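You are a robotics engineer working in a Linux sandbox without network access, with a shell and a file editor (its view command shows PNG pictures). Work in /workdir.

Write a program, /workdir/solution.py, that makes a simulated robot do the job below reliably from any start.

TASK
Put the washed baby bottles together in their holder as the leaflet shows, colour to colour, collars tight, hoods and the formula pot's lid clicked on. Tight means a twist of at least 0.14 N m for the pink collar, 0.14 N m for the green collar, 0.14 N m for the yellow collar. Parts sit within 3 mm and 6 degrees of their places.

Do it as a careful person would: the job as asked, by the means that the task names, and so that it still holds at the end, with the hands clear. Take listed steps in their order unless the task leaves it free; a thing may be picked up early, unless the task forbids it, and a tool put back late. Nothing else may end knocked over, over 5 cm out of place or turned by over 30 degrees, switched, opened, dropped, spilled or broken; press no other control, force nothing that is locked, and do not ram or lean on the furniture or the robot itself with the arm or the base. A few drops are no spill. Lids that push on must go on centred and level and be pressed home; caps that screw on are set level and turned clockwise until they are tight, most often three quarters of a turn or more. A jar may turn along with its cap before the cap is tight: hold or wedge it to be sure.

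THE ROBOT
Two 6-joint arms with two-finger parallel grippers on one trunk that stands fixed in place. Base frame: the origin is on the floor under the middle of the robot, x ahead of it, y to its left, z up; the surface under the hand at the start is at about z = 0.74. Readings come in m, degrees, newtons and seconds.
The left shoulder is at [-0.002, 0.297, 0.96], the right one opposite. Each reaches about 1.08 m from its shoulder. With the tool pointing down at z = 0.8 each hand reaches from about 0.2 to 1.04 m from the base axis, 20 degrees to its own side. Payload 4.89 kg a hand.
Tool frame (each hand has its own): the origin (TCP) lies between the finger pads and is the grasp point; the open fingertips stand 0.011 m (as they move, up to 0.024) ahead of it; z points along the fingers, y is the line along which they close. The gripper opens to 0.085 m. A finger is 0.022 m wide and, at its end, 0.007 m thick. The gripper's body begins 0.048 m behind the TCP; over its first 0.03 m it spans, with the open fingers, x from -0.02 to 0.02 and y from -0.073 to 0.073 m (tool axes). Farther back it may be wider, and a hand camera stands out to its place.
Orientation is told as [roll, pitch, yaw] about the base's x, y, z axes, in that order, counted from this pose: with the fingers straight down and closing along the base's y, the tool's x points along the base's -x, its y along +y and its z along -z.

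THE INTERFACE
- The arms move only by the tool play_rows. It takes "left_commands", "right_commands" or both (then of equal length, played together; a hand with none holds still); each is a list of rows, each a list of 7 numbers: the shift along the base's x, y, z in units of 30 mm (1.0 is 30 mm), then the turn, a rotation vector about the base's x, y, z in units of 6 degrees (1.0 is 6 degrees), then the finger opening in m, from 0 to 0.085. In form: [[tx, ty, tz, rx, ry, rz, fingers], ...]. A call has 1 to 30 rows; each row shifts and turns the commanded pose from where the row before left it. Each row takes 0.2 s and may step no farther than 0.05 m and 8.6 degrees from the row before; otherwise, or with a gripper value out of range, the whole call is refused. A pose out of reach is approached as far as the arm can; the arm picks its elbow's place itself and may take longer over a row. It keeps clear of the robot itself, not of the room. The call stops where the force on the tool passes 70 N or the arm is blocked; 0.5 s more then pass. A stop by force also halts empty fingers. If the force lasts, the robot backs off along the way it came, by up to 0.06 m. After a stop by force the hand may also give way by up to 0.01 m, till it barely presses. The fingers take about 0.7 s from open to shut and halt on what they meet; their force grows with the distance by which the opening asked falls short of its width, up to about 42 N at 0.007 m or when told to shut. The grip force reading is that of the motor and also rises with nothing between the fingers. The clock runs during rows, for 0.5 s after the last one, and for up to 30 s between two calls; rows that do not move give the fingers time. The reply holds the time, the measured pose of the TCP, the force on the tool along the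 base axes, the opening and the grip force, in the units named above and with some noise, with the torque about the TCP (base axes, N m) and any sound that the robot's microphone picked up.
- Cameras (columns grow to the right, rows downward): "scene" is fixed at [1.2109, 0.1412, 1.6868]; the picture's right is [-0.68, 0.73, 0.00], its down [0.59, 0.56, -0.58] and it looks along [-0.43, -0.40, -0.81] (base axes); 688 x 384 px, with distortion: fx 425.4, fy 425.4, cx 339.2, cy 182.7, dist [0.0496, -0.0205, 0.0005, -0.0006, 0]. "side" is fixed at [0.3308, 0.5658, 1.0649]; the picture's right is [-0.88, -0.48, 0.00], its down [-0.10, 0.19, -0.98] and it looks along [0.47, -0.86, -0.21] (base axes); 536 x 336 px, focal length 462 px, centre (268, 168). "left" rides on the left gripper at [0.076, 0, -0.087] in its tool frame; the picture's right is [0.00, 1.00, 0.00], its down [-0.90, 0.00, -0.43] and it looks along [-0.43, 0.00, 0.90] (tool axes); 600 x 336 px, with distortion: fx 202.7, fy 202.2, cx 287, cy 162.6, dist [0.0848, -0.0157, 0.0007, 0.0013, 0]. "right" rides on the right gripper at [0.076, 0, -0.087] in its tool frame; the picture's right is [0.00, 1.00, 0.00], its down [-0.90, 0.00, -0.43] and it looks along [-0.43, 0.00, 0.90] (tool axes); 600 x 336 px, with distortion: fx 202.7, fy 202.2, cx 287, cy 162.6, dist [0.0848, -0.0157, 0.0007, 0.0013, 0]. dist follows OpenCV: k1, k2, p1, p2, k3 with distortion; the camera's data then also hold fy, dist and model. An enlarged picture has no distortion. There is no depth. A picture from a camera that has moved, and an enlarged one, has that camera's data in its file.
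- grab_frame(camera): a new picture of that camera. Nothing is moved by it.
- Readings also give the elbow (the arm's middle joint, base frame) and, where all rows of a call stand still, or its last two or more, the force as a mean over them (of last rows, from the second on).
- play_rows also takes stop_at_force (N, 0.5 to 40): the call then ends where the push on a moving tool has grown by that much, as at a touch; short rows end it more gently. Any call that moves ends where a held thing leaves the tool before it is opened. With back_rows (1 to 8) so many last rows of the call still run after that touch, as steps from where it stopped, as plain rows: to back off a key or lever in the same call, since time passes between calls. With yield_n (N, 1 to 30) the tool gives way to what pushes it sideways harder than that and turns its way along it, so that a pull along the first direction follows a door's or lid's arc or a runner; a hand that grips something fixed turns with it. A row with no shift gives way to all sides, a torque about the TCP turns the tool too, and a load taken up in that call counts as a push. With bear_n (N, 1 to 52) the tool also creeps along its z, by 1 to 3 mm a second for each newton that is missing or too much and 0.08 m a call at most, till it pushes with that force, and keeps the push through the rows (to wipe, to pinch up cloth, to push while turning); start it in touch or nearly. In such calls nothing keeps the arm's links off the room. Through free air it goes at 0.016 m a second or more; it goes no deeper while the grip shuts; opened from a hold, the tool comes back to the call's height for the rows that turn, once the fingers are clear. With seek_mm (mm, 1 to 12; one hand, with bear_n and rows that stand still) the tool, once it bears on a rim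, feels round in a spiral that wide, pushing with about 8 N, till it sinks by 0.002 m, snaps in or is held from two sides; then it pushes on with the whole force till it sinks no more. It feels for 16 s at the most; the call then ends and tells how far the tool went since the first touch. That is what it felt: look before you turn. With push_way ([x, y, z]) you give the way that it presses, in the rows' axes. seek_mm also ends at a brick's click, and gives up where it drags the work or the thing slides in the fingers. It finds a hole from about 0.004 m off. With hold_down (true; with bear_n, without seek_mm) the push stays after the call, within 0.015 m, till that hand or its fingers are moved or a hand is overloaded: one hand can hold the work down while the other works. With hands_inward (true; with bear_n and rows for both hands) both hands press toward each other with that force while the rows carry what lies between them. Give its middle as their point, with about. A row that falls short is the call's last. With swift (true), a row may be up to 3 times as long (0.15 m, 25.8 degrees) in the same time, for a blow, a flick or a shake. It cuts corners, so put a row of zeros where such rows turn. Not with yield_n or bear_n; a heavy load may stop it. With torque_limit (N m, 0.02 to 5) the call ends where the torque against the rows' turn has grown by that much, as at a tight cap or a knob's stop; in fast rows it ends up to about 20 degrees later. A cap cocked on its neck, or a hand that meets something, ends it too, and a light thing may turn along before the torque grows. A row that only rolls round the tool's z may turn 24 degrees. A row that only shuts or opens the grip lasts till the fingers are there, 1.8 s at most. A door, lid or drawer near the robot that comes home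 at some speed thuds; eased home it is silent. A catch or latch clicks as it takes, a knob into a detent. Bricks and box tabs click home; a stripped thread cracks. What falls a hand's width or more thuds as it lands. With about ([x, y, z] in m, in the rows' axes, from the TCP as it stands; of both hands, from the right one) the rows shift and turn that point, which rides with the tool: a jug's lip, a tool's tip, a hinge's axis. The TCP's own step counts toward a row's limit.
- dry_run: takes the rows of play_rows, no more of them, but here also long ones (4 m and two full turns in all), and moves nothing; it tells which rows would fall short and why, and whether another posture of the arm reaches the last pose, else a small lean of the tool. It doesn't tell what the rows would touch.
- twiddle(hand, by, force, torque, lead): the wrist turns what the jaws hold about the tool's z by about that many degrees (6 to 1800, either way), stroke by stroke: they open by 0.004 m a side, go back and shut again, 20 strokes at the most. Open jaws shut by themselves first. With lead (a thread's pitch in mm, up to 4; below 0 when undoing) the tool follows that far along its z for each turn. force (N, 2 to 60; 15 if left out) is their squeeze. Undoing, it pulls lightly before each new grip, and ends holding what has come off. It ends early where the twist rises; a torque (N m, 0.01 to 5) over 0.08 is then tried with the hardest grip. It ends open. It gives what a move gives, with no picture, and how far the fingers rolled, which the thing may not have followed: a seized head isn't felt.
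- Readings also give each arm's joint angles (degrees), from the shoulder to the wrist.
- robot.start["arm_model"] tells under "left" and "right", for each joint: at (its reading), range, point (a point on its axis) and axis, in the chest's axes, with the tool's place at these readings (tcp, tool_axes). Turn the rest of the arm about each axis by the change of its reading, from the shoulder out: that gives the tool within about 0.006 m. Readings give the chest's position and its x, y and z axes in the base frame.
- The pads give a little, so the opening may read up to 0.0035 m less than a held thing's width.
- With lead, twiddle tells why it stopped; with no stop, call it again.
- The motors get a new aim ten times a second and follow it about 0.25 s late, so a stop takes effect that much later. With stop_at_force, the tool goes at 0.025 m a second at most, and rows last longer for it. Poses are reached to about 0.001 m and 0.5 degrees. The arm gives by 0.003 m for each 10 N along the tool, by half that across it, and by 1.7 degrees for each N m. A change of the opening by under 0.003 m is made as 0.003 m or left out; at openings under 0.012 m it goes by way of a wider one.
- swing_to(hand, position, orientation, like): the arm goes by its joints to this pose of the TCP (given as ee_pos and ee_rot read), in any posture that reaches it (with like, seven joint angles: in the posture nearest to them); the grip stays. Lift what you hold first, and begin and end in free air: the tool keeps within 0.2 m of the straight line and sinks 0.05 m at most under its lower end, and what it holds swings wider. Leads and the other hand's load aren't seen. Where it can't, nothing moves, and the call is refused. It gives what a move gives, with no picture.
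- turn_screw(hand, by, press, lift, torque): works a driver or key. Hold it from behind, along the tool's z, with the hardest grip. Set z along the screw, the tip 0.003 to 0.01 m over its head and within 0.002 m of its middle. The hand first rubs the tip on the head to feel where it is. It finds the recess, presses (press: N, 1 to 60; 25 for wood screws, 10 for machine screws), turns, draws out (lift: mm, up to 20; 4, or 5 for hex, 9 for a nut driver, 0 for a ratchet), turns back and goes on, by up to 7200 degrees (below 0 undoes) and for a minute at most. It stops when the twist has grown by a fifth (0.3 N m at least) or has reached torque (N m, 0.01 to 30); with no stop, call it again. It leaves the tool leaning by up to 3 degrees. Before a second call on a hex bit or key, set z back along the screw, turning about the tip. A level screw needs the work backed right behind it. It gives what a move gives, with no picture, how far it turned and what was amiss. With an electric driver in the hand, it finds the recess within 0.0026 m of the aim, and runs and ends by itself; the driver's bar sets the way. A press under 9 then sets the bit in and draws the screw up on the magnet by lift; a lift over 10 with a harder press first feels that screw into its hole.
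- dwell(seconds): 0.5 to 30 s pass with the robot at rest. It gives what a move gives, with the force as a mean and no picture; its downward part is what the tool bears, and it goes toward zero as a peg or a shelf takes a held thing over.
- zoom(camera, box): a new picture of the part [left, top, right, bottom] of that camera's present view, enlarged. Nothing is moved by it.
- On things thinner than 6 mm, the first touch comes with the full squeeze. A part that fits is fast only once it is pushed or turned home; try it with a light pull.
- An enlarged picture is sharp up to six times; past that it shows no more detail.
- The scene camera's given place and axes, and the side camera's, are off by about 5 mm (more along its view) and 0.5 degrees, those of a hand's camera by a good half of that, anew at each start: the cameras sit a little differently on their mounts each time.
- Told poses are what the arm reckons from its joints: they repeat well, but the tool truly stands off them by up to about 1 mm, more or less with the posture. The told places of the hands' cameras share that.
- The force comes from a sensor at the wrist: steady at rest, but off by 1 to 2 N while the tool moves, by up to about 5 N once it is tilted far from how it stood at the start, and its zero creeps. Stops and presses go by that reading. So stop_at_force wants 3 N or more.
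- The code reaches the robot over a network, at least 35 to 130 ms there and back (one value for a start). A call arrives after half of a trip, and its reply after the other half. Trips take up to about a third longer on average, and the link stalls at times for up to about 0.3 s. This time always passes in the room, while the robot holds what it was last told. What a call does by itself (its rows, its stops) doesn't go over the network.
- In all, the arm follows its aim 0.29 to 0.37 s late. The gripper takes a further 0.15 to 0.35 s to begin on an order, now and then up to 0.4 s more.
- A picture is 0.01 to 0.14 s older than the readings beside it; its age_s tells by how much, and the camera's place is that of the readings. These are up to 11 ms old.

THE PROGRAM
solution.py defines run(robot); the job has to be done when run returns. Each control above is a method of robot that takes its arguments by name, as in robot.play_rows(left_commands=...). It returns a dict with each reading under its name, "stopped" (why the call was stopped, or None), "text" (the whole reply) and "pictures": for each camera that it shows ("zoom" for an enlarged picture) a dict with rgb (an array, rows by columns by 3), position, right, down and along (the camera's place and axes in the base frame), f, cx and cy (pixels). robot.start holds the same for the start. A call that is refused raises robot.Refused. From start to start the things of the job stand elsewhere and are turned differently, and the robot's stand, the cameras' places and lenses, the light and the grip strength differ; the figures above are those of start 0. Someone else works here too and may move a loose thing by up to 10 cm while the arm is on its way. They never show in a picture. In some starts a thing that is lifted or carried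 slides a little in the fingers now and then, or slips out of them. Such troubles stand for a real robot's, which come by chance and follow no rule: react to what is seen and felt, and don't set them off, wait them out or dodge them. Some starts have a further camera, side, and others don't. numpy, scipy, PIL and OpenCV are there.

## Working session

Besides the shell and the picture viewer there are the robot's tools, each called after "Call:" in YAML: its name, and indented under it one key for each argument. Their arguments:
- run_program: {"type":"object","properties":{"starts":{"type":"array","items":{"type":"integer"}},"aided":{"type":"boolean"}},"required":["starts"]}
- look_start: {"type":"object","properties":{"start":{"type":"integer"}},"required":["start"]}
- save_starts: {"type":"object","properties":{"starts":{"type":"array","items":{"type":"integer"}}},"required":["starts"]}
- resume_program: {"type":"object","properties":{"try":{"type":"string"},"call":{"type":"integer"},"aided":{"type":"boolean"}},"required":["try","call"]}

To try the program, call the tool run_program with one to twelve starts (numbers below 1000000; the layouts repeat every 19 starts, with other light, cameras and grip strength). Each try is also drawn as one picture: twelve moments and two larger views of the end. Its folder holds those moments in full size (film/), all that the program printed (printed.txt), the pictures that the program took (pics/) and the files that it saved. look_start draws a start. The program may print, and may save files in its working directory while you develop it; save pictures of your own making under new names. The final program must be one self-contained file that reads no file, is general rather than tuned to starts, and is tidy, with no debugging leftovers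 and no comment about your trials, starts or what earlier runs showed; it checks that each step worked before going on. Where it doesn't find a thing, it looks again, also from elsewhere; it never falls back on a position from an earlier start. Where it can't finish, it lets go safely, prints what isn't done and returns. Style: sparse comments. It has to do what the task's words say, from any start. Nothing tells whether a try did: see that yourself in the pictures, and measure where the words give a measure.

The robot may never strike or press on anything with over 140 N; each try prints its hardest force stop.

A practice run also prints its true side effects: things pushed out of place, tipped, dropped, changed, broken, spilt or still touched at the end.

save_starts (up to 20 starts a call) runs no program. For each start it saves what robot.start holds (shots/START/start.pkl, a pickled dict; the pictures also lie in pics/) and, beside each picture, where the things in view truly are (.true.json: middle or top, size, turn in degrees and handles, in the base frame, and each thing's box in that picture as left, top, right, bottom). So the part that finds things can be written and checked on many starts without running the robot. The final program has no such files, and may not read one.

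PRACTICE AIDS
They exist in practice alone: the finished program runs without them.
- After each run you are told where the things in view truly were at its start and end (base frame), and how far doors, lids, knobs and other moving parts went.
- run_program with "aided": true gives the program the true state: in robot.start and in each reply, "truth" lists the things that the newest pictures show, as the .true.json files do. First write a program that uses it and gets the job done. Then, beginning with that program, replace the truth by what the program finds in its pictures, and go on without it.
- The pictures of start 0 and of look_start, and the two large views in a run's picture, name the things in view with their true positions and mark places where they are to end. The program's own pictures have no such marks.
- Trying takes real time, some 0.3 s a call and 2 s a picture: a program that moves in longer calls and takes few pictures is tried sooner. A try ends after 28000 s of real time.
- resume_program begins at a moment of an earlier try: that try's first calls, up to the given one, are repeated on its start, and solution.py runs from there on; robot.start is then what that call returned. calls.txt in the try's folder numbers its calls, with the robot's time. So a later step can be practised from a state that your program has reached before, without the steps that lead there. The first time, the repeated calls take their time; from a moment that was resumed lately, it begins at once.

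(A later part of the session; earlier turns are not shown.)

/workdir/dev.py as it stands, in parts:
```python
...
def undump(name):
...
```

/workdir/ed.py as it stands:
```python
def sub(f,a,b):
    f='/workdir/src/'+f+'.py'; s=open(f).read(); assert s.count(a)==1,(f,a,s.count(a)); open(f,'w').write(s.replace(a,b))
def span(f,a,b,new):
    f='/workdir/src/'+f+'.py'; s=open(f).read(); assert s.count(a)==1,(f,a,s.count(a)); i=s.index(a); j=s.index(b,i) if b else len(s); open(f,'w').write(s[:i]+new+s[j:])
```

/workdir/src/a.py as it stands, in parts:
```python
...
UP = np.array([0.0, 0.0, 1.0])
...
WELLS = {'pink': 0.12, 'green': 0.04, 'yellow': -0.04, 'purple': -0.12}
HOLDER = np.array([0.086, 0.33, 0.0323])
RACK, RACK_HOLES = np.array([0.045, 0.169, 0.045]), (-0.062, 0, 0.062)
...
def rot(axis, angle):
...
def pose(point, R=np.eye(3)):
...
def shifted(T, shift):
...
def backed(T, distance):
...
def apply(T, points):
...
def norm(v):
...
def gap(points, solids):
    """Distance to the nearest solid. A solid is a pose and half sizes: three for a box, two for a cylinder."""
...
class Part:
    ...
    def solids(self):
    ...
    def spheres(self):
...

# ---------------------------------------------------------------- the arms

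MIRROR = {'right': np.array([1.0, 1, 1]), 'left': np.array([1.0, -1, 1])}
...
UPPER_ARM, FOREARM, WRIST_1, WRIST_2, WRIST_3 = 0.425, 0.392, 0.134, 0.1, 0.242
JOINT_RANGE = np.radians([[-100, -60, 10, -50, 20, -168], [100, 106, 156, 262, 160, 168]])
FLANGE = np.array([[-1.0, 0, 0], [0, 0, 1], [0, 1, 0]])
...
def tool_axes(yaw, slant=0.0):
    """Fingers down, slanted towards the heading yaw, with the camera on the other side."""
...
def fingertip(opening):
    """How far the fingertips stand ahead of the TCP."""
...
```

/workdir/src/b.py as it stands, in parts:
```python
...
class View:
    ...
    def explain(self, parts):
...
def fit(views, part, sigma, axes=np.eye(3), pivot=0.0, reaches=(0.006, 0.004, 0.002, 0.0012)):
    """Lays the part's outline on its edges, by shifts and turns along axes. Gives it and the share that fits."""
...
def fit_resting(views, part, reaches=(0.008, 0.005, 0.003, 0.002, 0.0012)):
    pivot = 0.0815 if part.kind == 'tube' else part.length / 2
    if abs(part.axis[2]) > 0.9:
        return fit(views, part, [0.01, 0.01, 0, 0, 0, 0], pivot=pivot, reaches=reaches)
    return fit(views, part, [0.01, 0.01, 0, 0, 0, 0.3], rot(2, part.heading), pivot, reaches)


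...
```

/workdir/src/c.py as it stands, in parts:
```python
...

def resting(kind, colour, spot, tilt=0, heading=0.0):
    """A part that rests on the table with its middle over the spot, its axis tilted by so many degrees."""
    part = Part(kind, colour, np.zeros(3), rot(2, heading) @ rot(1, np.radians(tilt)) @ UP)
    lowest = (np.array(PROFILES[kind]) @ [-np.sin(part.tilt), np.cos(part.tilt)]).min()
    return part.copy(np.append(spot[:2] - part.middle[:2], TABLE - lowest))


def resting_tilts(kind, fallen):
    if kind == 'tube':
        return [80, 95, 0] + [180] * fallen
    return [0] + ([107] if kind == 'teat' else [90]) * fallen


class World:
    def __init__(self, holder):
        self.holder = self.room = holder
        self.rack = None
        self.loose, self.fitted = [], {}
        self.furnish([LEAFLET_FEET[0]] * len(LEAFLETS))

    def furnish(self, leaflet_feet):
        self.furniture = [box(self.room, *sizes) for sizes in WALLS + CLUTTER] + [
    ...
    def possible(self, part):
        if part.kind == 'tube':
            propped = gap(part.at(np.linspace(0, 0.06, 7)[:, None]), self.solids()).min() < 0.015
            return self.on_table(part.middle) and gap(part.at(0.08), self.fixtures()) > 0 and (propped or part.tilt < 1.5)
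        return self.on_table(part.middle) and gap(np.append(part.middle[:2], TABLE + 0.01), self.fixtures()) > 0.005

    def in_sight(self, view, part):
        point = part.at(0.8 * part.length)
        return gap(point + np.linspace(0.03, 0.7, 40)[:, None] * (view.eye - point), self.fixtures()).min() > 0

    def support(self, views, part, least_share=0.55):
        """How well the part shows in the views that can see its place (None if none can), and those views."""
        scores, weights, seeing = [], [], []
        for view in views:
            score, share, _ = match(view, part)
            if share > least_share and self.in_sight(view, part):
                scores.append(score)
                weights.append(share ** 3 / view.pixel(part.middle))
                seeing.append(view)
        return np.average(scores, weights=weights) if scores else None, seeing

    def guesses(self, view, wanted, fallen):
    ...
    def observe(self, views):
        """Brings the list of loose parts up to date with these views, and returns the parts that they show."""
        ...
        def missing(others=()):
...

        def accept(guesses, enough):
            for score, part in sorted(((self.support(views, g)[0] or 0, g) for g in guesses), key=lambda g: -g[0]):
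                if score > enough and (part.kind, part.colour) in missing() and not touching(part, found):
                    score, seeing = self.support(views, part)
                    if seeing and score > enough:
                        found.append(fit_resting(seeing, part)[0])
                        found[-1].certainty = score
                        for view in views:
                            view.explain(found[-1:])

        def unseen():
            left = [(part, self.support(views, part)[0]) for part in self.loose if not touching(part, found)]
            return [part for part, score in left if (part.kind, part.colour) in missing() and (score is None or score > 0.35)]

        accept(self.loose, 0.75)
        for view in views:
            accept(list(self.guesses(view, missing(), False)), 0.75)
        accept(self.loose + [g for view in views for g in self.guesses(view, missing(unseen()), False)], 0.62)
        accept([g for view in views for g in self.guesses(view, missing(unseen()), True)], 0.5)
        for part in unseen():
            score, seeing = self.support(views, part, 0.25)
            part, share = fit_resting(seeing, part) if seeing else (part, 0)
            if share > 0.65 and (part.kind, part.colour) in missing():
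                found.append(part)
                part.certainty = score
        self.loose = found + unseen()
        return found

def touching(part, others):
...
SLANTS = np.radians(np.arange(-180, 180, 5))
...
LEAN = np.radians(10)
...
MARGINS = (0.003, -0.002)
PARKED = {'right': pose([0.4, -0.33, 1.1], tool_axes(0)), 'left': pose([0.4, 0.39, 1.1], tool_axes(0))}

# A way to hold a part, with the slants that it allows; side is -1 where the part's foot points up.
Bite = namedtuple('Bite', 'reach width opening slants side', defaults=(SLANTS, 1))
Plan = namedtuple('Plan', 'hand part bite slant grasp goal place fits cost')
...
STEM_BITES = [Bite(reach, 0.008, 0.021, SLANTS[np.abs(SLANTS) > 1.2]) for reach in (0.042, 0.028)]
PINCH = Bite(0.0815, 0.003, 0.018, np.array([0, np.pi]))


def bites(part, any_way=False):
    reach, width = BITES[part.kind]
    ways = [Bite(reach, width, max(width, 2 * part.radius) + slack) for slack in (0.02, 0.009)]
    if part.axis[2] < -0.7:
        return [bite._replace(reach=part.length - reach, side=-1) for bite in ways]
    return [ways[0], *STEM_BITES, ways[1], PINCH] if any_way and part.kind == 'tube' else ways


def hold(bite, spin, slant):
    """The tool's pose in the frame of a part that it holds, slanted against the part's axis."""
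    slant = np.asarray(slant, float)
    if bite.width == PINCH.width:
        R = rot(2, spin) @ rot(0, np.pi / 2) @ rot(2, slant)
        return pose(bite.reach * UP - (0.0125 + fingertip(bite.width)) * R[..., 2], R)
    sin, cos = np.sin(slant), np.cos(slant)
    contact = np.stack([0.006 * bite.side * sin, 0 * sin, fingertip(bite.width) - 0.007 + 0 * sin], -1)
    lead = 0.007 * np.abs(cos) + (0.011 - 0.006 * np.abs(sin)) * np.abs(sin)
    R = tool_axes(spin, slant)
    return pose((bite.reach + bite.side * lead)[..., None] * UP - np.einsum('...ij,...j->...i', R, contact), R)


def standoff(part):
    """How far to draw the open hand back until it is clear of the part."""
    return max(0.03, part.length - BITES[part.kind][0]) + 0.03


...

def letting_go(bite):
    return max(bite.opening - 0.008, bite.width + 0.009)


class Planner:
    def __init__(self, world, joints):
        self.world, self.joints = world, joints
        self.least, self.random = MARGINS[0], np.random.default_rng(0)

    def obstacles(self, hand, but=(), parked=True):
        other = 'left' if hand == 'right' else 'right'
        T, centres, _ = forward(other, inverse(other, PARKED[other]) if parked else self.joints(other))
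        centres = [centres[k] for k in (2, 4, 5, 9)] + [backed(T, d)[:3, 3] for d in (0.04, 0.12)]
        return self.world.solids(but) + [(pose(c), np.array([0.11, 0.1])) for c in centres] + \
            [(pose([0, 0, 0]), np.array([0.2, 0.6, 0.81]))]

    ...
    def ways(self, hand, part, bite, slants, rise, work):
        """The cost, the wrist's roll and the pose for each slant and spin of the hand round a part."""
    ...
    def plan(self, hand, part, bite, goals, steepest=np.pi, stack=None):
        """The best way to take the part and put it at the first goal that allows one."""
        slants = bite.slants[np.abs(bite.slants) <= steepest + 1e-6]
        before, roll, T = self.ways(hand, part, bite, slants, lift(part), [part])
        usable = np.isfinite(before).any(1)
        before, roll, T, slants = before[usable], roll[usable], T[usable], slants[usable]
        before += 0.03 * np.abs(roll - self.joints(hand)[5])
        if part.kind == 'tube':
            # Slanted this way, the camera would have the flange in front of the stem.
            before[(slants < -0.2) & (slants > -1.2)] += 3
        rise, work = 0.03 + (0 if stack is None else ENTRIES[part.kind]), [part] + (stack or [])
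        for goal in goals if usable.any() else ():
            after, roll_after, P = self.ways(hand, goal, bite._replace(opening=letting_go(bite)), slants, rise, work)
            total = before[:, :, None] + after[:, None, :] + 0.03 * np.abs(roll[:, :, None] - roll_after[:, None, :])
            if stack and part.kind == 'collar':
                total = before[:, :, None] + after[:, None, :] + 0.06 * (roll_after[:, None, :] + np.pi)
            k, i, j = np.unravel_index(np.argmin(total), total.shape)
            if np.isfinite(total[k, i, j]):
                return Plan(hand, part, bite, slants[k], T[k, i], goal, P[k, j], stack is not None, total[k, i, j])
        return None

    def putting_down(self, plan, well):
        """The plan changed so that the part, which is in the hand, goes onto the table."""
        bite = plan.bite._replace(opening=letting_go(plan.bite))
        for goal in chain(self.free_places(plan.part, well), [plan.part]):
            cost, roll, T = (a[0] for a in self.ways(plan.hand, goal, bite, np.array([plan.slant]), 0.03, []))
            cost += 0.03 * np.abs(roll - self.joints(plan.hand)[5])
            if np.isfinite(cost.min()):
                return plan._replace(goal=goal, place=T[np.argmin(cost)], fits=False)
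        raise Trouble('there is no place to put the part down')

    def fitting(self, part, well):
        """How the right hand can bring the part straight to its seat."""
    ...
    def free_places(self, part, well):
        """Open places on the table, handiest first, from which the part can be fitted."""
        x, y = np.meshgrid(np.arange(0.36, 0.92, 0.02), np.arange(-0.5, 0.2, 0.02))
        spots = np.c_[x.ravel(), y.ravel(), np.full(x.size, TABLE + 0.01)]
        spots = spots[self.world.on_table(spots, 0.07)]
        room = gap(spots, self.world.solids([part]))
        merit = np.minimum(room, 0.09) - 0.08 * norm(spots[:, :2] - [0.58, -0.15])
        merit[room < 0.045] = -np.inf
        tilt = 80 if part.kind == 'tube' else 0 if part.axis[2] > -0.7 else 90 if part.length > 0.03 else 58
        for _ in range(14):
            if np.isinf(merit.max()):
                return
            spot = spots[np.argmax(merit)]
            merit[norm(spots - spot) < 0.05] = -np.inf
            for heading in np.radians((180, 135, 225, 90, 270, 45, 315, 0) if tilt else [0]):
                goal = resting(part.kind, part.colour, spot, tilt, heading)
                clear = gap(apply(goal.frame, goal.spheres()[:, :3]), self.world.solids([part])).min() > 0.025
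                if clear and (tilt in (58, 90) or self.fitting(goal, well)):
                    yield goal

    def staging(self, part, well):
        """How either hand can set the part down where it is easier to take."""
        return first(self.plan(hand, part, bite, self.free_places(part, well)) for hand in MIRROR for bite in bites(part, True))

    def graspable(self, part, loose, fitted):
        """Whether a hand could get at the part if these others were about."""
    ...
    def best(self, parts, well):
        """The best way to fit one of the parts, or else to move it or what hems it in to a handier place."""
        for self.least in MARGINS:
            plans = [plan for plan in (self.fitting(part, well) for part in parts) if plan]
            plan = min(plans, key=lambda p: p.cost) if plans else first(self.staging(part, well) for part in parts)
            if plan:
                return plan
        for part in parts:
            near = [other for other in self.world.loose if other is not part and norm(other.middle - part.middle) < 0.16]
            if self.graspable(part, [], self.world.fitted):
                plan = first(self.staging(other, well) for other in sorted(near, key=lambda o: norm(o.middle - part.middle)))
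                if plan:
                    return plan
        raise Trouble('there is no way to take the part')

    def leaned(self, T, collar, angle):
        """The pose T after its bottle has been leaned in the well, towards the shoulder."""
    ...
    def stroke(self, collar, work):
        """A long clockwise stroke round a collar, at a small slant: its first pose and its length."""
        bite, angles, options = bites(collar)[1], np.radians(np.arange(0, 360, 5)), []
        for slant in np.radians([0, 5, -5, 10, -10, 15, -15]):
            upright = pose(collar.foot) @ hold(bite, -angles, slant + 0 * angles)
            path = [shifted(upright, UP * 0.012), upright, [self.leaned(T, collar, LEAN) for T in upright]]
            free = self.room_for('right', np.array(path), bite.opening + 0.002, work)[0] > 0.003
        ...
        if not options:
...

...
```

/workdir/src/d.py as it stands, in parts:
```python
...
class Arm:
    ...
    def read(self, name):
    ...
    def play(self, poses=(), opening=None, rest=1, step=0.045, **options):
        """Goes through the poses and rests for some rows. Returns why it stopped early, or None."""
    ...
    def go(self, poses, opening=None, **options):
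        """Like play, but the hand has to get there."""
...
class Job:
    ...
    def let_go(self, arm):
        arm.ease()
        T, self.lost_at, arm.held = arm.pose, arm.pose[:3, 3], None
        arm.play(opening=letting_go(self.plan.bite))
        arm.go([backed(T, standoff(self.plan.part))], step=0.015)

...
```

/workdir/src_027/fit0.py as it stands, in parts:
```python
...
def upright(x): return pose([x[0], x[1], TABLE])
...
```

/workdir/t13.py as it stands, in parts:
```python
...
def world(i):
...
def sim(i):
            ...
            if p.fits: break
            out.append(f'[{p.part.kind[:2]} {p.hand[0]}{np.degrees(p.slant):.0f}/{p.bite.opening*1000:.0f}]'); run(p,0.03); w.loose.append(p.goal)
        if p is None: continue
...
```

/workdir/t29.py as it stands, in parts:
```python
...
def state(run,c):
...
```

View /workdir/v/a.png

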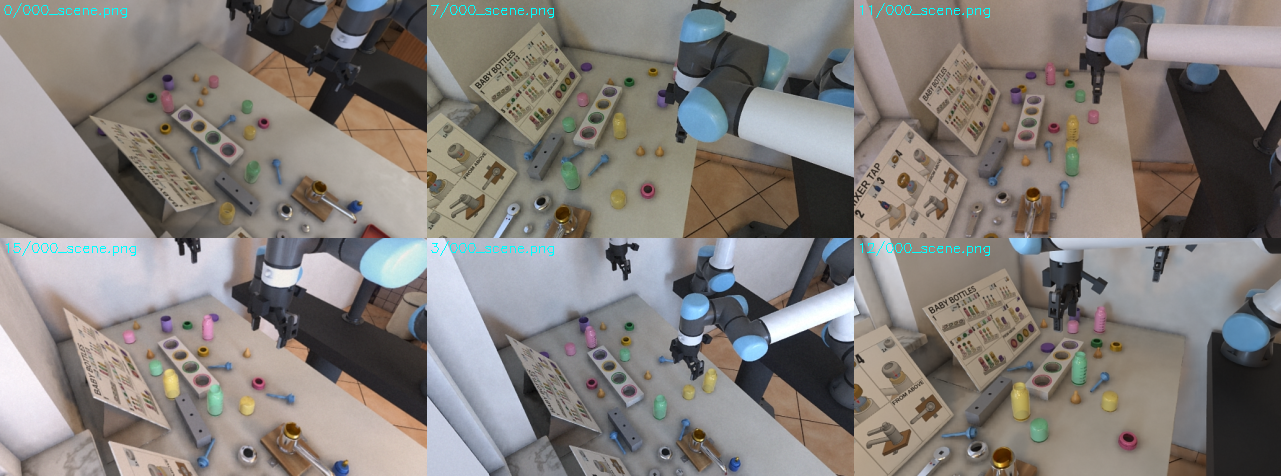

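```bash
cd /workdir; cp -r src src_030; cat > t41.py <<'E'
"""replays close looks before takes: pose errors against truth"""
from t29 import *
import re
def things(tr): return tr['things'] if isinstance(tr,dict) else tr
def cases(runs):
    for f in sorted(sum((glob.glob(f'runs/{r}*/log.txt') for r in runs),[])):
        for l in open(f):
            w=l.split()
            if w[1]=='take': c,v=w[0].split('/v'); yield f.split('/')[1],int(c),int(v),w[2],w[3],w[4]
if __name__=='__main__':
  E=[]
  for run,c,k,hand,kind,col in cases(['029','030']):
    if kind!='tube' or hand!='right': continue
    w=state(run,c) if glob.glob(f'runs/{run}/s[0-9]*.pkl') and min(int(f.split('/s')[-1][:-4]) for f in glob.glob(f'runs/{run}/s[0-9]*.pkl'))<=c else None
    if w is None: continue
    V,T,held,tr=undump(f'runs/{run}/v{k}.pkl'); v=V[0]
    f=[p for p in w.observe(V) if p.kind=='tube']
    if not f: continue
    p=min(f,key=lambda p:norm(p.middle-T[:3,3]))
    t=min([np.array(t['centre']) for t in things(tr) if t['name']=='vent tube'],key=lambda t:norm(t-p.middle))
    if abs(p.axis[2])>0.5: continue
    p0=resting('tube','blue',p.middle,80.5,p.heading); p1=fit_resting(V,p0)[0]; R=rot(2,p1.heading)
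    ps=[p,p1]+[fit(V,p1,[0.01,0.01,s,0,0,0.3],R,0.0815,(0.003,0.002,0.0012))[0] for s in (0.0002,0.0005,0.002)]
    e=[1000*(q.middle-t) for q in ps]; E.append([norm(x) for x in e]); ray=(p.middle-v.eye)/norm(p.middle-v.eye)
    print(run[4:],k,round(np.degrees(np.arccos(-ray[2]))),*[x.round(1) for x in e[1::2]],e[-1].round(1))
  print(np.mean(E,0),np.percentile(E,90,axis=0),np.max(E,0))
E
python t41.py | tail -45
```

```text
start10 107 14 [  0.2   1.2 -15.7] [  0.5   1.4 -16.4] [  2.2   2.1 -19.9]
start10 109 22 [0.4 2.  0.3] [ 0.5  2.  -0.4] [ 0.8  2.  -1.4]
start11 21 25 [-1.8  0.1  0.3] [-1.8  0.2 -0.1] [-1.8  0.6 -1.4]
start11 24 52 [-3.3 -0.   0.3] [-1.8 -0.1 -0.8] [-1.1 -0.1 -1.3]
start11 27 33 [-1.7  1.3  0.3] [-1.7  1.3  0.2] [-1.8  1.8 -1. ]
start11 31 61 [-2.1  0.1  0.3] [-0.4  0.3 -0.8] [ 1.4  0.5 -1.9]
start11 35 52 [-3.6 -0.3  0.3] [-2.4 -0.4 -0.6] [-1.8 -0.6 -1. ]
start11 40 61 [-3.4  0.4  0.3] [-1.8 -0.  -0.6] [-1.2 -0.2 -0.9]
start11 45 61 [-3.8  0.5  0.3] [-1.9  0.1 -0.7] [-1.4 -0.  -1. ]
start12 18 26 [-0.1  0.8  0.3] [-0.1  0.9 -0.2] [-0.   1.3 -1.6]
start12 21 36 [1.1 1.1 0.3] [1.1 1.1 0.2] [1.2 1.2 0.2]
start12 23 26 [-0.1  0.7  0.3] [-0.2  0.7  0.4] [-0.3  0.7  0.9]
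start12 26 13 [-0.1  0.6  0.3] [-0.3  0.5 -0.2] [-0.4  0.4 -0.6]
start12 28 26 [0.4 0.5 0.3] [0.4 0.5 0.1] [ 0.6  0.5 -0.5]
start15 17 27 [2.  0.1 0.3] [2.  0.1 0. ] [ 2.1  0.  -0.3]
start16 18 26 [-1.5  0.8  0.3] [-1.4  0.7 -0.3] [-1.4  0.4 -1.4]
start16 21 16 [-1.4  1.5  0.3] [-1.2  1.2 -0.5] [-1.1  1.  -1. ]
start16 23 26 [-0.4  0.4  0.3] [-0.4  0.4  0. ] [-0.2  0.4 -0.7]
start16 26 28 [-1.1  0.9  0.3] [-1.1  0.9  0.2] [-1.2  1.  -0.1]
start16 28 26 [-0.8  0.9  0.3] [-0.8  0.9  0.2] [-0.6  0.9 -0.5]
start17 24 15 [-0.5  1.3  0.3] [-0.4  1.2 -0.6] [-0.5  0.9 -1.9]
start17 27 13 [0.1 0.9 0.3] [0.1 1.  0. ] [ 0.1  1.  -0.1]
start17 29 25 [-0.5  0.7  0.3] [-0.5  0.7  0.2] [-0.4  0.8 -0.1]
start18 16 21 [-0.4 -0.6  0.3] [-0.4 -0.7 -0.2] [-0.4 -0.8 -0.7]
start18 19 21 [-0.  -0.4  0.3] [ 0.  -0.4  0. ] [ 0.1 -0.4 -0.6]
start18 22 15 [-0.5  0.1  0.3] [-0.5  0.  -0.1] [-0.4  0.  -0.6]
start2 16 16 [ 2.  -0.5  0.3] [ 2.  -0.5 -0.1] [ 2.  -0.4 -0.8]
start2 19 11 [-0.1  0.5  0.3] [-0.1  0.5 -0.2] [-0.1  0.5 -2.4]
start2 22 42 [ 1.7 -0.3  0.3] [ 1.4 -0.3  0.6] [ 1.2 -0.4  0.9]
start2 25 42 [ 1.9 -0.6  0.3] [ 1.6 -0.7  0.6] [ 1.5 -0.7  0.8]
start2 28 42 [ 1.9 -0.2  0.3] [ 1.7 -0.2  0.5] [ 1.5 -0.2  0.7]
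start2 31 42 [ 1.  -0.4  0.3] [ 0.7 -0.4  0.7] [ 0.5 -0.4  0.9]
start2 33 25 [1.6 0.3 0.3] [ 1.7  0.4 -0. ] [ 1.8  0.4 -0.7]
start3 16 25 [1.1 1.3 0.3] [1.1 1.3 0.1] [ 1.   1.4 -0.3]
start3 19 49 [-0.2  1.2 -7.7] [-0.   1.4 -8. ] [  1.1   2.7 -10.5]
start3 21 25 [0.  0.8 0.3] [0.1 0.8 0.1] [ 0.2  0.8 -0.3]
start3 26 26 [0.1 0.6 0.3] [0.2 0.6 0.2] [ 0.2  0.6 -0. ]
start7 22 26 [0.7 0.4 0.3] [0.7 0.4 0. ] [ 0.8  0.7 -0.9]
start7 25 14 [ 0.3 -0.8  0.3] [ 0.4 -0.8 -0.4] [ 0.5 -0.9 -1.1]
start7 27 21 [0.9 0.7 0.3] [ 0.9  0.7 -0.1] [ 1.1  0.7 -0.9]
start8 16 18 [2.  0.4 0.3] [ 2.   0.3 -0.5] [ 2.3 -0.1 -3.5]
start8 19 30 [0.8 0.5 0.3] [0.8 0.6 0.2] [0.8 0.6 0.2]
start8 21 25 [1.7 0.5 0.3] [1.8 0.5 0. ] [ 1.9  0.5 -0.5]
start8 28 25 [1.9 0.2 0.3] [ 2.   0.2 -0.2] [ 2.2  0.2 -1. ]
[1.7099 1.9354 1.893  1.8562 2.3667] [2.4246 2.5663 2.4486 2.1823 3.2804] [ 6.9731 15.7541 15.8756 16.4883 20.0779]
```

```bash
cd /workdir; cat > e1.py <<'E'
from ed import *
sub('b','''    return fit(views, part, [0.01, 0.01, 0, 0, 0, 0.3], rot(2, part.heading), pivot, reaches)''',
'''    part = resting(part.kind, part.colour, part.middle, np.degrees(part.tilt), part.heading)
    return fit(views, part, [0.01, 0.01, 0.0005, 0, 0, 0.3], rot(2, part.heading), pivot, reaches)''')
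s=open('src/c.py').read()
i=s.index('def resting(kind'); j=s.index('def resting_tilts')
body=s[i:j]; open('src/c.py','w').write(s[:i]+s[j:])
sub('a','''# ---------------------------------------------------------------- the arms''',body+'''# ---------------------------------------------------------------- the arms''')
sub('a','''HOLDER = np.array''','''# How far from upright, in degrees, a part lies on its side, and how far it may lean and still fall upright.
LYING = {'tube': 80.5, 'teat': 110}
RIGHTING = {'bottle': 12, 'teat': 30, 'collar': 50, 'hood': 25, 'pot': 25, 'lid': 55}
HOLDER = np.array''')
sub('a','[[-100, -60, 10, -50','[[-100, -60, 8, -50')
span('c','def resting_tilts','class World','''def resting_tilts(kind, fallen):
    if kind == 'tube':
        return [LYING[kind], 95, 0] + [180] * fallen
    return [0] + [LYING.get(kind, 90)] * fallen


''')
span('c','''        def unseen():''','''        for part in unseen():''','''        def unseen(least=0.35):
            left = [(part, self.support(views, part)[0]) for part in self.loose if not touching(part, found)]
            return [part for part, score in left if (part.kind, part.colour) in missing() and (score is None or score > least)]

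        accept(self.loose, 0.75)
        for view in views:
            accept(list(self.guesses(view, missing(), False)), 0.75)
        accept(self.loose + [g for view in views for g in self.guesses(view, missing(unseen(1)), True)], 0.55)
''')
sub('c','''        def accept(guesses, enough):
            for score, part in sorted(((self.support(views, g)[0] or 0, g) for g in guesses), key=lambda g: -g[0]):
''','''        def merit(part):
            return (self.support(views, part)[0] or 0) - 0.08 * (part.kind != 'tube' and part.tilt > 1)

        def accept(guesses, enough):
            for score, part in sorted(((merit(guess), guess) for guess in guesses), key=lambda g: -g[0]):
''')
sub('c',"True)], 0.55)","True)], 0.5)")
E
python e1.py; cat > t42.py <<'E'
"""replays close looks before takes: is the pose class right?"""
from t41 import *
bad=n=0; tt=[]
part=int(sys.argv[1])
for i,(run,c,k,hand,kind,col) in enumerate(cases(sys.argv[2:])):
    if i%2!=part: continue
    S=[int(f.split('/s')[-1][:-4]) for f in glob.glob(f'runs/{run}/s[0-9]*.pkl')]
    if not S or min(S)>c: continue
    w=state(run,c); V,T,held,tr=undump(f'runs/{run}/v{k}.pkl'); t0=time.time()
    F=w.observe(V); tt.append(time.time()-t0)
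    if not any((p.kind,p.colour)==(kind,col) and norm(p.middle-T[:3,3])<0.16 for p in F): print(run,k,'MISSED',kind,col)
    for p in F:
        ts=[t for t in things(tr) if NAMES.get(t['name'])==(p.kind,p.colour)]
        n+=1
        if not ts: print(run,k,p.kind,p.colour,'no truth',round(float(p.certainty),2)); continue
        t=min(ts,key=lambda t:norm(np.array(t['centre'])-p.middle)); e=norm(np.array(t['centre'])-p.middle)
        if e>0.012 or abs(t['tilt']-np.degrees(p.tilt))>20: bad+=1; print(run,k,p.kind,p.colour,'err %.0f'%(1000*e),'tilt',round(np.degrees(p.tilt)),t['tilt'],round(float(p.certainty),2),'TARGET'*((p.kind,p.colour)==(kind,col)),flush=True)
print(bad,n,np.percentile(tt,[50,90,100]))
E
(python t42.py 0 030 > v/o0.txt &  python t42.py 1 030 > v/o1.txt; wait); cat v/o0.txt v/o1.txt
```

```text
030_start0 10 lid purple no truth 0.9
030_start0 88 lid purple no truth 0.91
030_start0 105 lid purple no truth 0.88
030_start10 10 lid purple no truth 0.9
030_start10 10 bottle green err 32 tilt 90 0 0.66 
030_start10 115 lid purple no truth 0.99
030_start10 126 lid purple no truth 0.92
030_start10 130 lid purple no truth 0.94
030_start11 88 lid purple no truth 0.96
030_start11 92 lid purple no truth 0.93
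030_start12 12 lid purple no truth 0.93
030_start12 26 lid purple no truth 0.89
030_start15 10 lid purple no truth 0.96
030_start16 10 lid purple no truth 0.96
030_start16 52 lid purple no truth 0.96
030_start16 69 lid purple no truth 0.88
030_start17 12 hood yellow err 252 tilt 0 0 0.77 
030_start17 12 lid purple no truth 0.73
030_start17 19 collar pink err 14 tilt 90 0 0.86 
030_start17 35 lid purple no truth 0.93
030_start17 46 pot purple err 10 tilt 90 0 0.74 
030_start17 64 lid purple no truth 0.94
030_start18 51 lid purple no truth 0.94
030_start18 55 lid purple no truth 0.94
030_start2 12 tube blue err 17 tilt 95 80 0.86 
030_start2 12 collar pink err 20 tilt 90 0 0.9 
030_start2 50 lid purple no truth 0.86
030_start2 92 lid purple no truth 0.9
030_start3 130 teat amber err 267 tilt 110 0 0.67 
030_start7 14 lid purple no truth 0.77
030_start7 53 lid purple no truth 0.93
030_start7 63 lid purple no truth 0.92
030_start8 14 collar pink err 16 tilt 90 0 0.88 
030_start8 44 lid purple no truth 0.91
030_start8 68 lid purple no truth 0.91
8 438 [0.1288 0.3559 0.8369]
030_start0 17 collar yellow err 16 tilt 0 0 0.82 
030_start0 17 tube blue err 29 tilt 80 80 0.57 
030_start0 36 hood yellow err 4 tilt 90 0 0.77 
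030_start0 93 lid purple no truth 0.92
030_start0 109 lid purple no truth 0.9
030_start10 107 lid purple no truth 0.96
030_start10 128 lid purple no truth 0.95
030_start11 10 lid purple no truth 0.96
030_start11 15 lid purple no truth 0.92
030_start11 19 bottle yellow err 49 tilt 90 0 0.7 TARGET
030_start11 31 lid purple no truth 0.85
030_start11 49 teat amber err 14 tilt 0 0 0.83 
030_start11 81 lid purple no truth 0.95
030_start11 90 lid purple no truth 0.91
030_start12 14 lid purple no truth 0.93
030_start12 71 lid purple no truth 0.95
030_start16 12 collar pink err 25 tilt 90 0 0.8 
030_start16 37 lid purple no truth 0.9
030_start16 60 hood yellow err 9 tilt 0 29 0.8 TARGET
030_start17 10 lid purple no truth 0.93
030_start17 14 hood yellow err 253 tilt 0 0 0.8 
030_start17 49 lid purple no truth 0.9
030_start17 62 lid purple no truth 0.93
030_start18 25 lid purple no truth 0.94
030_start18 33 hood yellow err 14 tilt 90 0 0.67 
030_start18 53 lid purple no truth 0.86
030_start2 14 lid purple no truth 0.8
030_start2 14 collar yellow err 24 tilt 90 0 0.83 
030_start3 10 lid purple no truth 0.94
030_start3 128 lid purple no truth 0.96
030_start3 132 lid purple no truth 0.95
030_start3 136 lid purple no truth 0.96
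030_start7 61 lid purple no truth 0.93
030_start7 66 lid purple no truth 0.9
030_start8 40 collar yellow err 12 tilt 0 0 0.76 
030_start8 53 lid purple no truth 0.93
030_start8 65 lid purple no truth 0.94
11 445 [0.122  0.3697 1.0103]
```

```bash
cd /workdir; cat > e2.py <<'E'
from ed import *
span('c','''        def merit(part):''','''        def unseen(''','''        def accept(guesses, enough):
            rated = []
            for guess in guesses:
                score, seeing = self.support(views, guess)
                if seeing and score > enough:
                    part, share = fit_resting(seeing, guess)
                    part.certainty = score
                    rated.append((score + share - 0.3 * (part.kind != 'tube' and part.tilt > 1), guess, part))
            for _, guess, part in sorted(rated, key=lambda r: -r[0]):
                if (part.kind, part.colour) in missing() and not touching(guess, found) and \\
                        (self.support(views, guess)[0] or 0) > enough:
                    found.append(part)
                    for view in views:
                        view.explain([part])

''')
E
python e2.py; sed -i "s/if not ts: print/if not ts and p.kind=='lid': continue\n        if not ts: print/" t42.py; (python t42.py 0 030 > v/o0.txt &  python t42.py 1 030 > v/o1.txt; wait); cat v/o0.txt v/o1.txt
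```

```text
030_start15 10 teat amber err 270 tilt 110 0 0.54 
030_start17 12 hood yellow err 252 tilt 0 0 0.77 
030_start17 19 collar pink err 14 tilt 90 0 0.73 
030_start2 12 tube blue err 17 tilt 95 80 0.86 
030_start3 130 teat amber err 267 tilt 110 0 0.67 
030_start8 14 collar pink err 16 tilt 90 0 0.88 
6 439 [0.138  0.3616 0.9735]
030_start0 17 collar yellow err 16 tilt 0 0 0.82 
030_start0 17 tube blue err 29 tilt 80 80 0.57 
030_start10 107 teat amber err 257 tilt 110 0 0.52 
030_start11 49 teat amber err 14 tilt 0 0 0.83 
030_start16 60 hood yellow err 9 tilt 0 29 0.8 TARGET
030_start17 14 hood yellow err 253 tilt 0 0 0.8 
030_start2 14 collar yellow err 22 tilt 90 0 0.82 
030_start2 19 collar yellow err 19 tilt 90 0 0.77 
030_start8 40 collar yellow err 12 tilt 0 0 0.76 
9 446 [0.1158 0.3617 1.0599]
```

```bash
cd /workdir; cat > e3.py <<'E'
from ed import *
sub('c','''                if (part.kind, part.colour) in missing() and not touching(guess, found) and \\
                        (self.support(views, guess)[0] or 0) > enough:
''','''                if touching(guess, found) or (self.support(views, guess)[0] or 0) < enough:
                    continue
                if (part.kind, part.colour) in missing(p for p in unseen() if norm(p.middle - part.middle) > 0.13):
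''')
sub('c',"'left': pose([0.4, 0.39, 1.1], tool_axes(0))}","'left': pose([0.36, 0.64, 1.13], tool_axes(0.5))}")
sub('c',"pose([0.4, -0.33, 1.1], tool_axes(0))","pose([0.38, -0.34, 1.13], tool_axes(0))")
sub('c','''for k in (2, 4, 5, 9)]''','''for k in (1, 2, 4, 5, 9)]''')
sub('c','np.array([0.11, 0.1]))','np.array([0.14, 0.13]))')
# pinch with skew
sub('c','''# A way to hold a part, with the slants that it allows; side is -1 where the part's foot points up.
Bite = namedtuple('Bite', 'reach width opening slants side', defaults=(SLANTS, 1))''',
'''# A way to hold a part, with the slants that it allows; side is -1 where the part's foot points up, and skew is
# the angle by which the closing fingers have to swing the part round.
Bite = namedtuple('Bite', 'reach width opening slants side skew', defaults=(SLANTS, 1, 0.0))''')
sub('c','''PINCH = Bite(0.0815, 0.003, 0.018, np.array([0, np.pi]))''','''PINCH = Bite(0.0815, 0.003, 0.018, np.array([0, np.pi]))
PINCHES = [PINCH._replace(skew=skew) for skew in np.radians([0, 10, -10, 20, -20])]''')
sub('c','ways[1], PINCH] if','ways[1], *PINCHES] if')
sub('c','''        R = rot(2, spin) @ rot(0, np.pi / 2) @ rot(2, slant)
        return pose(bite.reach * UP - (0.0125 + fingertip(bite.width)) * R[..., 2], R)''',
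'''        R = rot(2, spin) @ rot(0, np.pi / 2 + bite.skew) @ rot(2, slant)
        return pose(bite.reach * UP - (0.012 + fingertip(bite.width)) * R[..., 2], R)''')
sub('c','''def letting_go(bite):
    return max(bite.opening - 0.008, bite.width + 0.009)
''','''def letting_go(bite):
    return bite._replace(opening=max(bite.opening - 0.008, bite.width + 0.009), skew=0.0)


def settled(part):
    """The part as it will rest once it is let go."""
    return resting(part.kind, part.colour, part.middle) if part.tilt < 1 else part
''')
sub('c','self.ways(hand, goal, bite._replace(opening=letting_go(bite)), slants','self.ways(hand, goal, letting_go(bite), slants')
sub('c','''        bite = plan.bite._replace(opening=letting_go(plan.bite))
        for goal in chain(self.free_places(plan.part, well), [plan.part]):
            cost, roll, T = (a[0] for a in self.ways(plan.hand, goal, bite, np.array([plan.slant]), 0.03, []))''',
'''        for goal in chain(self.free_places(plan.part, well), [plan.part]):
            cost, roll, T = (a[0] for a in self.ways(plan.hand, goal, letting_go(plan.bite), np.array([plan.slant]), 0.03, []))''')
sub('c','''        if part.kind == 'tube':
            # Slanted this way, the camera would have the flange in front of the stem.
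            before[(slants < -0.2) & (slants > -1.2)] += 3
''','''        before[end_on(part, slants)] += 3
''')
sub('c','''def standoff(part):''','''def end_on(part, slant):
    """Whether the camera would have a vent tube's flange in front of its stem."""
    return (part.kind == 'tube') & (slant < -0.2) & (slant > -1.2)


def standoff(part):''')
span('c','''        tilt = 80 if part.kind == 'tube' ''','''    def staging(''','''        if part.kind == 'tube':
            tilts = [LYING['tube']]
        elif part.axis[2] < -0.7:
            tilts = [90 if part.length > 0.03 else RIGHTING[part.kind]]
        else:
            tilts = [0] + [RIGHTING[part.kind]] * (part.tilt > 1)
        for _ in range(14):
            if np.isinf(merit.max()):
                return
            spot = spots[np.argmax(merit)]
            merit[norm(spots - spot) < 0.05] = -np.inf
            for tilt in tilts:
                for heading in np.radians((180, 135, 225, 90, 270, 45, 315, 0) if tilt else [0]):
                    goal = resting(part.kind, part.colour, spot, tilt, heading)
                    if gap(apply(goal.frame, goal.spheres()[:, :3]), self.world.solids([part])).min() > 0.025:
                        onward = tilt != 90 and self.fitting(settled(goal), well)
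                        if tilt == 90 or onward and not end_on(goal, onward.slant):
                            yield goal

''')
sub('c','''            if self.graspable(part, [], self.world.fitted):''','''            if self.graspable(part, [], self.world.fitted) and not self.graspable(part, near, self.world.fitted):''')
sub('c','''            path = [shifted(upright, UP * 0.012), upright, [self.leaned(T, collar, LEAN) for T in upright]]''',
'''            path = [shifted(upright, UP * 0.012), upright, backed(upright, 0.055), [self.leaned(T, collar, LEAN) for T in upright]]''')
sub('d','arm.play(opening=letting_go(self.plan.bite))','arm.play(opening=letting_go(self.plan.bite).opening)')
E
python e3.py; sed -i 's/w.loose.append(p.goal)/w.loose.append(settled(p.goal))/; s/{p.bite.opening\*1000:.0f}\]/{p.bite.opening*1000:.0f}{"k"*(p.bite.skew!=0)}]/' t13.py; sed -i 's/{"k"\*(p.bite.skew!=0)}/{chr(107)*int(p.bite.skew!=0)}/' t13.py; seq 0 18 | xargs -P 2 -n 1 python t13.py | sort -n
```

```text
10 6s [tu r-80/21] [tu r0/18k] s150 co10 ho15Traceback (most recent call last):
  File "/workdir/t13.py", line 46, in <module>
    for i in map(int,sys.argv[1:]): sim(i)
                                    ~~~^^^
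  File "/workdir/t13.py", line 30, in sim
    try: p=pl.best(parts,well)
           ~~~~~~~^^^^^^^^^^^^
  File "sol", line 925, in best
  File "sol", line 1021, in first
  File "sol", line 1021, in <genexpr>
  File "sol", line 925, in <genexpr>
  File "sol", line 911, in staging
  File "sol", line 1021, in first
  File "sol", line 1021, in <genexpr>
  File "sol", line 911, in <genexpr>
  File "sol", line 857, in plan
  File "sol", line 895, in free_places
TypeError: can't multiply sequence by non-int of type 'numpy.bool'
Traceback (most recent call last):
  File "/workdir/t13.py", line 46, in <module>
    for i in map(int,sys.argv[1:]): sim(i)
                                    ~~~^^^
  File "/workdir/t13.py", line 30, in sim
    try: p=pl.best(parts,well)
           ~~~~~~~^^^^^^^^^^^^
  File "sol", line 925, in best
  File "sol", line 1021, in first
  File "sol", line 1021, in <genexpr>
  File "sol", line 925, in <genexpr>
  File "sol", line 911, in staging
  File "sol", line 1021, in first
  File "sol", line 1021, in <genexpr>
  File "sol", line 911, in <genexpr>
  File "sol", line 857, in plan
  File "sol", line 895, in free_places
TypeError: can't multiply sequence by non-int of type 'numpy.bool'
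Traceback (most recent call last):
  File "/workdir/t13.py", line 46, in <module>
    for i in map(int,sys.argv[1:]): sim(i)
                                    ~~~^^^
  File "/workdir/t13.py", line 30, in sim
    try: p=pl.best(parts,well)
           ~~~~~~~^^^^^^^^^^^^
  File "sol", line 925, in best
  File "sol", line 1021, in first
  File "sol", line 1021, in <genexpr>
  File "sol", line 925, in <genexpr>
  File "sol", line 911, in staging
  File "sol", line 1021, in first
  File "sol", line 1021, in <genexpr>
  File "sol", line 911, in <genexpr>
  File "sol", line 857, in plan
  File "sol", line 895, in free_places
TypeError: can't multiply sequence by non-int of type 'numpy.bool'
Traceback (most recent call last):
  File "/workdir/t13.py", line 46, in <module>
    for i in map(int,sys.argv[1:]): sim(i)
                                    ~~~^^^
  File "/workdir/t13.py", line 30, in sim
    try: p=pl.best(parts,well)
           ~~~~~~~^^^^^^^^^^^^
  File "sol", line 925, in best
  File "sol", line 1021, in first
  File "sol", line 1021, in <genexpr>
  File "sol", line 925, in <genexpr>
  File "sol", line 911, in staging
  File "sol", line 1021, in first
  File "sol", line 1021, in <genexpr>
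  File "sol", line 911, in <genexpr>
  File "sol", line 857, in plan
  File "sol", line 895, in free_places
TypeError: can't multiply sequence by non-int of type 'numpy.bool'
Traceback (most recent call last):
  File "/workdir/t13.py", line 46, in <module>
    for i in map(int,sys.argv[1:]): sim(i)
                                    ~~~^^^
  File "/workdir/t13.py", line 30, in sim
    try: p=pl.best(parts,well)
           ~~~~~~~^^^^^^^^^^^^
  File "sol", line 925, in best
  File "sol", line 1021, in first
  File "sol", line 1021, in <genexpr>
  File "sol", line 925, in <genexpr>
  File "sol", line 911, in staging
  File "sol", line 1021, in first
  File "sol", line 1021, in <genexpr>
  File "sol", line 911, in <genexpr>
  File "sol", line 857, in plan
  File "sol", line 895, in free_places
TypeError: can't multiply sequence by non-int of type 'numpy.bool'
Traceback (most recent call last):
  File "/workdir/t13.py", line 46, in <module>
    for i in map(int,sys.argv[1:]): sim(i)
                                    ~~~^^^
  File "/workdir/t13.py", line 30, in sim
    try: p=pl.best(parts,well)
           ~~~~~~~^^^^^^^^^^^^
  File "sol", line 925, in best
  File "sol", line 1021, in first
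  File "sol", line 1021, in <genexpr>
  File "sol", line 925, in <genexpr>
  File "sol", line 911, in staging
  File "sol", line 1021, in first
  File "sol", line 1021, in <genexpr>
  File "sol", line 911, in <genexpr>
  File "sol", line 857, in plan
  File "sol", line 895, in free_places
TypeError: can't multiply sequence by non-int of type 'numpy.bool'
Traceback (most recent call last):
  File "/workdir/t13.py", line 46, in <module>
    for i in map(int,sys.argv[1:]): sim(i)
                                    ~~~^^^
  File "/workdir/t13.py", line 25, in sim
    st=pl.staging(p,'green')
  File "sol", line 911, in staging
  File "sol", line 1021, in first
  File "sol", line 1021, in <genexpr>
  File "sol", line 911, in <genexpr>
  File "sol", line 857, in plan
  File "sol", line 895, in free_places
TypeError: can't multiply sequence by non-int of type 'numpy.bool'
Traceback (most recent call last):
  File "/workdir/t13.py", line 46, in <module>
    for i in map(int,sys.argv[1:]): sim(i)
                                    ~~~^^^
  File "/workdir/t13.py", line 30, in sim
    try: p=pl.best(parts,well)
           ~~~~~~~^^^^^^^^^^^^
  File "sol", line 925, in best
  File "sol", line 1021, in first
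  File "sol", line 1021, in <genexpr>
  File "sol", line 925, in <genexpr>
  File "sol", line 911, in staging
  File "sol", line 1021, in first
  File "sol", line 1021, in <genexpr>
  File "sol", line 911, in <genexpr>
  File "sol", line 857, in plan
  File "sol", line 895, in free_places
TypeError: can't multiply sequence by non-int of type 'numpy.bool'
Traceback (most recent call last):
  File "/workdir/t13.py", line 46, in <module>
    for i in map(int,sys.argv[1:]): sim(i)
                                    ~~~^^^
  File "/workdir/t13.py", line 30, in sim
    try: p=pl.best(parts,well)
           ~~~~~~~^^^^^^^^^^^^
  File "sol", line 925, in best
  File "sol", line 1021, in first
  File "sol", line 1021, in <genexpr>
  File "sol", line 925, in <genexpr>
  File "sol", line 911, in staging
  File "sol", line 1021, in first
  File "sol", line 1021, in <genexpr>
  File "sol", line 911, in <genexpr>
  File "sol", line 857, in plan
  File "sol", line 895, in free_places
TypeError: can't multiply sequence by non-int of type 'numpy.bool'
Traceback (most recent call last):
  File "/workdir/t13.py", line 46, in <module>
    for i in map(int,sys.argv[1:]): sim(i)
                                    ~~~^^^
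  File "/workdir/t13.py", line 30, in sim
    try: p=pl.best(parts,well)
           ~~~~~~~^^^^^^^^^^^^
  File "sol", line 925, in best
  File "sol", line 1021, in first
  File "sol", line 1021, in <genexpr>
  File "sol", line 925, in <genexpr>
  File "sol", line 911, in staging
  File "sol", line 1021, in first
  File "sol", line 1021, in <genexpr>
  File "sol", line 911, in <genexpr>
  File "sol", line 857, in plan
  File "sol", line 895, in free_places
TypeError: can't multiply sequence by non-int of type 'numpy.bool'
Traceback (most recent call last):
  File "/workdir/t13.py", line 46, in <module>
    for i in map(int,sys.argv[1:]): sim(i)
                                    ~~~^^^
  File "/workdir/t13.py", line 30, in sim
    try: p=pl.best(parts,well)
           ~~~~~~~^^^^^^^^^^^^
  File "sol", line 925, in best
  File "sol", line 1021, in first
  File "sol", line 1021, in <genexpr>
  File "sol", line 925, in <genexpr>
  File "sol", line 911, in staging
  File "sol", line 1021, in first
  File "sol", line 1021, in <genexpr>
  File "sol", line 911, in <genexpr>
  File "sol", line 857, in plan
  File "sol", line 895, in free_places
TypeError: can't multiply sequence by non-int of type 'numpy.bool'
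Traceback (most recent call last):
  File "/workdir/t13.py", line 46, in <module>
    for i in map(int,sys.argv[1:]): sim(i)
                                    ~~~^^^
  File "/workdir/t13.py", line 30, in sim
    try: p=pl.best(parts,well)
           ~~~~~~~^^^^^^^^^^^^
  File "sol", line 925, in best
  File "sol", line 1021, in first
  File "sol", line 1021, in <genexpr>
  File "sol", line 925, in <genexpr>
  File "sol", line 911, in staging
  File "sol", line 1021, in first
  File "sol", line 1021, in <genexpr>
  File "sol", line 911, in <genexpr>
  File "sol", line 857, in plan
  File "sol", line 895, in free_places
TypeError: can't multiply sequence by non-int of type 'numpy.bool'
Traceback (most recent call last):
  File "/workdir/t13.py", line 46, in <module>
    for i in map(int,sys.argv[1:]): sim(i)
                                    ~~~^^^
  File "/workdir/t13.py", line 30, in sim
    try: p=pl.best(parts,well)
           ~~~~~~~^^^^^^^^^^^^
  File "sol", line 925, in best
  File "sol", line 1021, in first
  File "sol", line 1021, in <genexpr>
  File "sol", line 925, in <genexpr>
  File "sol", line 911, in staging
  File "sol", line 1021, in first
  File "sol", line 1021, in <genexpr>
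  File "sol", line 911, in <genexpr>
  File "sol", line 857, in plan
  File "sol", line 895, in free_places
TypeError: can't multiply sequence by non-int of type 'numpy.bool'
Traceback (most recent call last):
  File "/workdir/t13.py", line 46, in <module>
    for i in map(int,sys.argv[1:]): sim(i)
                                    ~~~^^^
  File "/workdir/t13.py", line 30, in sim
    try: p=pl.best(parts,well)
           ~~~~~~~^^^^^^^^^^^^
  File "sol", line 925, in best
  File "sol", line 1021, in first
  File "sol", line 1021, in <genexpr>
  File "sol", line 925, in <genexpr>
  File "sol", line 911, in staging
  File "sol", line 1021, in first
  File "sol", line 1021, in <genexpr>
  File "sol", line 911, in <genexpr>
  File "sol", line 857, in plan
  File "sol", line 895, in free_places
TypeError: can't multiply sequence by non-int of type 'numpy.bool'
Traceback (most recent call last):
  File "/workdir/t13.py", line 46, in <module>
    for i in map(int,sys.argv[1:]): sim(i)
                                    ~~~^^^
  File "/workdir/t13.py", line 30, in sim
    try: p=pl.best(parts,well)
           ~~~~~~~^^^^^^^^^^^^
  File "sol", line 925, in best
  File "sol", line 1021, in first
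  File "sol", line 1021, in <genexpr>
  File "sol", line 925, in <genexpr>
  File "sol", line 911, in staging
  File "sol", line 1021, in first
  File "sol", line 1021, in <genexpr>
  File "sol", line 911, in <genexpr>
  File "sol", line 857, in plan
  File "sol", line 895, in free_places
TypeError: can't multiply sequence by non-int of type 'numpy.bool'
Traceback (most recent call last):
  File "/workdir/t13.py", line 46, in <module>
    for i in map(int,sys.argv[1:]): sim(i)
                                    ~~~^^^
  File "/workdir/t13.py", line 30, in sim
    try: p=pl.best(parts,well)
           ~~~~~~~^^^^^^^^^^^^
  File "sol", line 925, in best
  File "sol", line 1021, in first
  File "sol", line 1021, in <genexpr>
  File "sol", line 925, in <genexpr>
  File "sol", line 911, in staging
  File "sol", line 1021, in first
  File "sol", line 1021, in <genexpr>
  File "sol", line 911, in <genexpr>
  File "sol", line 857, in plan
  File "sol", line 895, in free_places
TypeError: can't multiply sequence by non-int of type 'numpy.bool'
Traceback (most recent call last):
  File "/workdir/t13.py", line 46, in <module>
    for i in map(int,sys.argv[1:]): sim(i)
                                    ~~~^^^
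  File "/workdir/t13.py", line 30, in sim
    try: p=pl.best(parts,well)
           ~~~~~~~^^^^^^^^^^^^
  File "sol", line 925, in best
  File "sol", line 1021, in first
  File "sol", line 1021, in <genexpr>
  File "sol", line 925, in <genexpr>
  File "sol", line 911, in staging
  File "sol", line 1021, in first
  File "sol", line 1021, in <genexpr>
  File "sol", line 911, in <genexpr>
  File "sol", line 857, in plan
  File "sol", line 895, in free_places
TypeError: can't multiply sequence by non-int of type 'numpy.bool'
Traceback (most recent call last):
  File "/workdir/t13.py", line 46, in <module>
    for i in map(int,sys.argv[1:]): sim(i)
                                    ~~~^^^
  File "/workdir/t13.py", line 30, in sim
    try: p=pl.best(parts,well)
           ~~~~~~~^^^^^^^^^^^^
  File "sol", line 925, in best
  File "sol", line 1021, in first
  File "sol", line 1021, in <genexpr>
  File "sol", line 925, in <genexpr>
  File "sol", line 911, in staging
  File "sol", line 1021, in first
  File "sol", line 1021, in <genexpr>
  File "sol", line 911, in <genexpr>
  File "sol", line 857, in plan
  File "sol", line 895, in free_places
TypeError: can't multiply sequence by non-int of type 'numpy.bool'
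```

```bash
cd /workdir; cat > e4.py <<'E'
from ed import *
sub('c','tilts = [0] + [RIGHTING[part.kind]] * (part.tilt > 1)','tilts = [0, RIGHTING[part.kind]] if part.tilt > 1 else [0]')
sub('c','self.free_places(part, well)) for hand in MIRROR for bite in bites(part, True))','self.free_places(part, well)) for bite in bites(part, True) for hand in MIRROR)')
E
python e4.py; seq 0 18 | xargs -P 2 -n 1 python t13.py 2>&1 | sort -n | cut -c1-200 | tail -25
```

```text
0 7s [bo r30/70] [tu r-80/54] co15 po15 [li r40/74]
1 7s [bo r25/70] [tu r80/54] [tu r-85/54] co5 po5 li5
2 6s bo15 [tu r0/18] s155 [po r30/70]
3 7s [tu l180/18] [tu r-85/54] te10 s150 [po r-20/70] li10
4 6s [te r-30/53] s130 co15 s145 ho10 po15 [li r35/74]
5 8s s135 co5 s145 [ho r-30/68] [po r-20/70] [li r25/74]
6 7s tu55t s145 [co r-25/68] [po r-30/70] li5
7 6s <hood r25> [bo r20/70] bo5 [bo r25/70] [tu r-105/54] ~ [tu l0/18k] te10 te5 co10 s65 co5 s160 [co r-25/68] ho15 ho5 [li r40/74]
8 7s tu50t [tu l-120/43] [tu l-95/54] te5 s145 [co r-25/68] ho10 [li r30/74]
9 6s [bo r30/70] [tu r-90/54] te5 te5 s135 s145 ho15
10 6s [tu r-80/21] [tu l180/18] s150 co10 ho15
11 7s [bo r20/70] [tu r80/54] [tu l-80/54] [te r-40/53] s145 co15 co5 [li r35/74]
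12 7s [bo r20/70] [tu r80/54] [tu l-80/21] te10 s135 s145 ho10 [po r-35/70]
13 7s tu55t te5 [te r20/53] s145 co5 s155 [po r-20/70] [li r25/74]
14 7s bo10 [tu r80/54] [te r25/53] po5
15 6s [tu r90/54] [te r-25/53] s145 ho10 po5
16 9s [bo r20/70] [tu l90/21] [tu r-80/54] co15 ~ li5
17 8s [bo r25/70] bo10 [tu r80/54] [te r35/53] s135 s145 [ho r-35/68] [ho l0/68] po10
18 6s tu55t s155 po10 [li r35/74]
```

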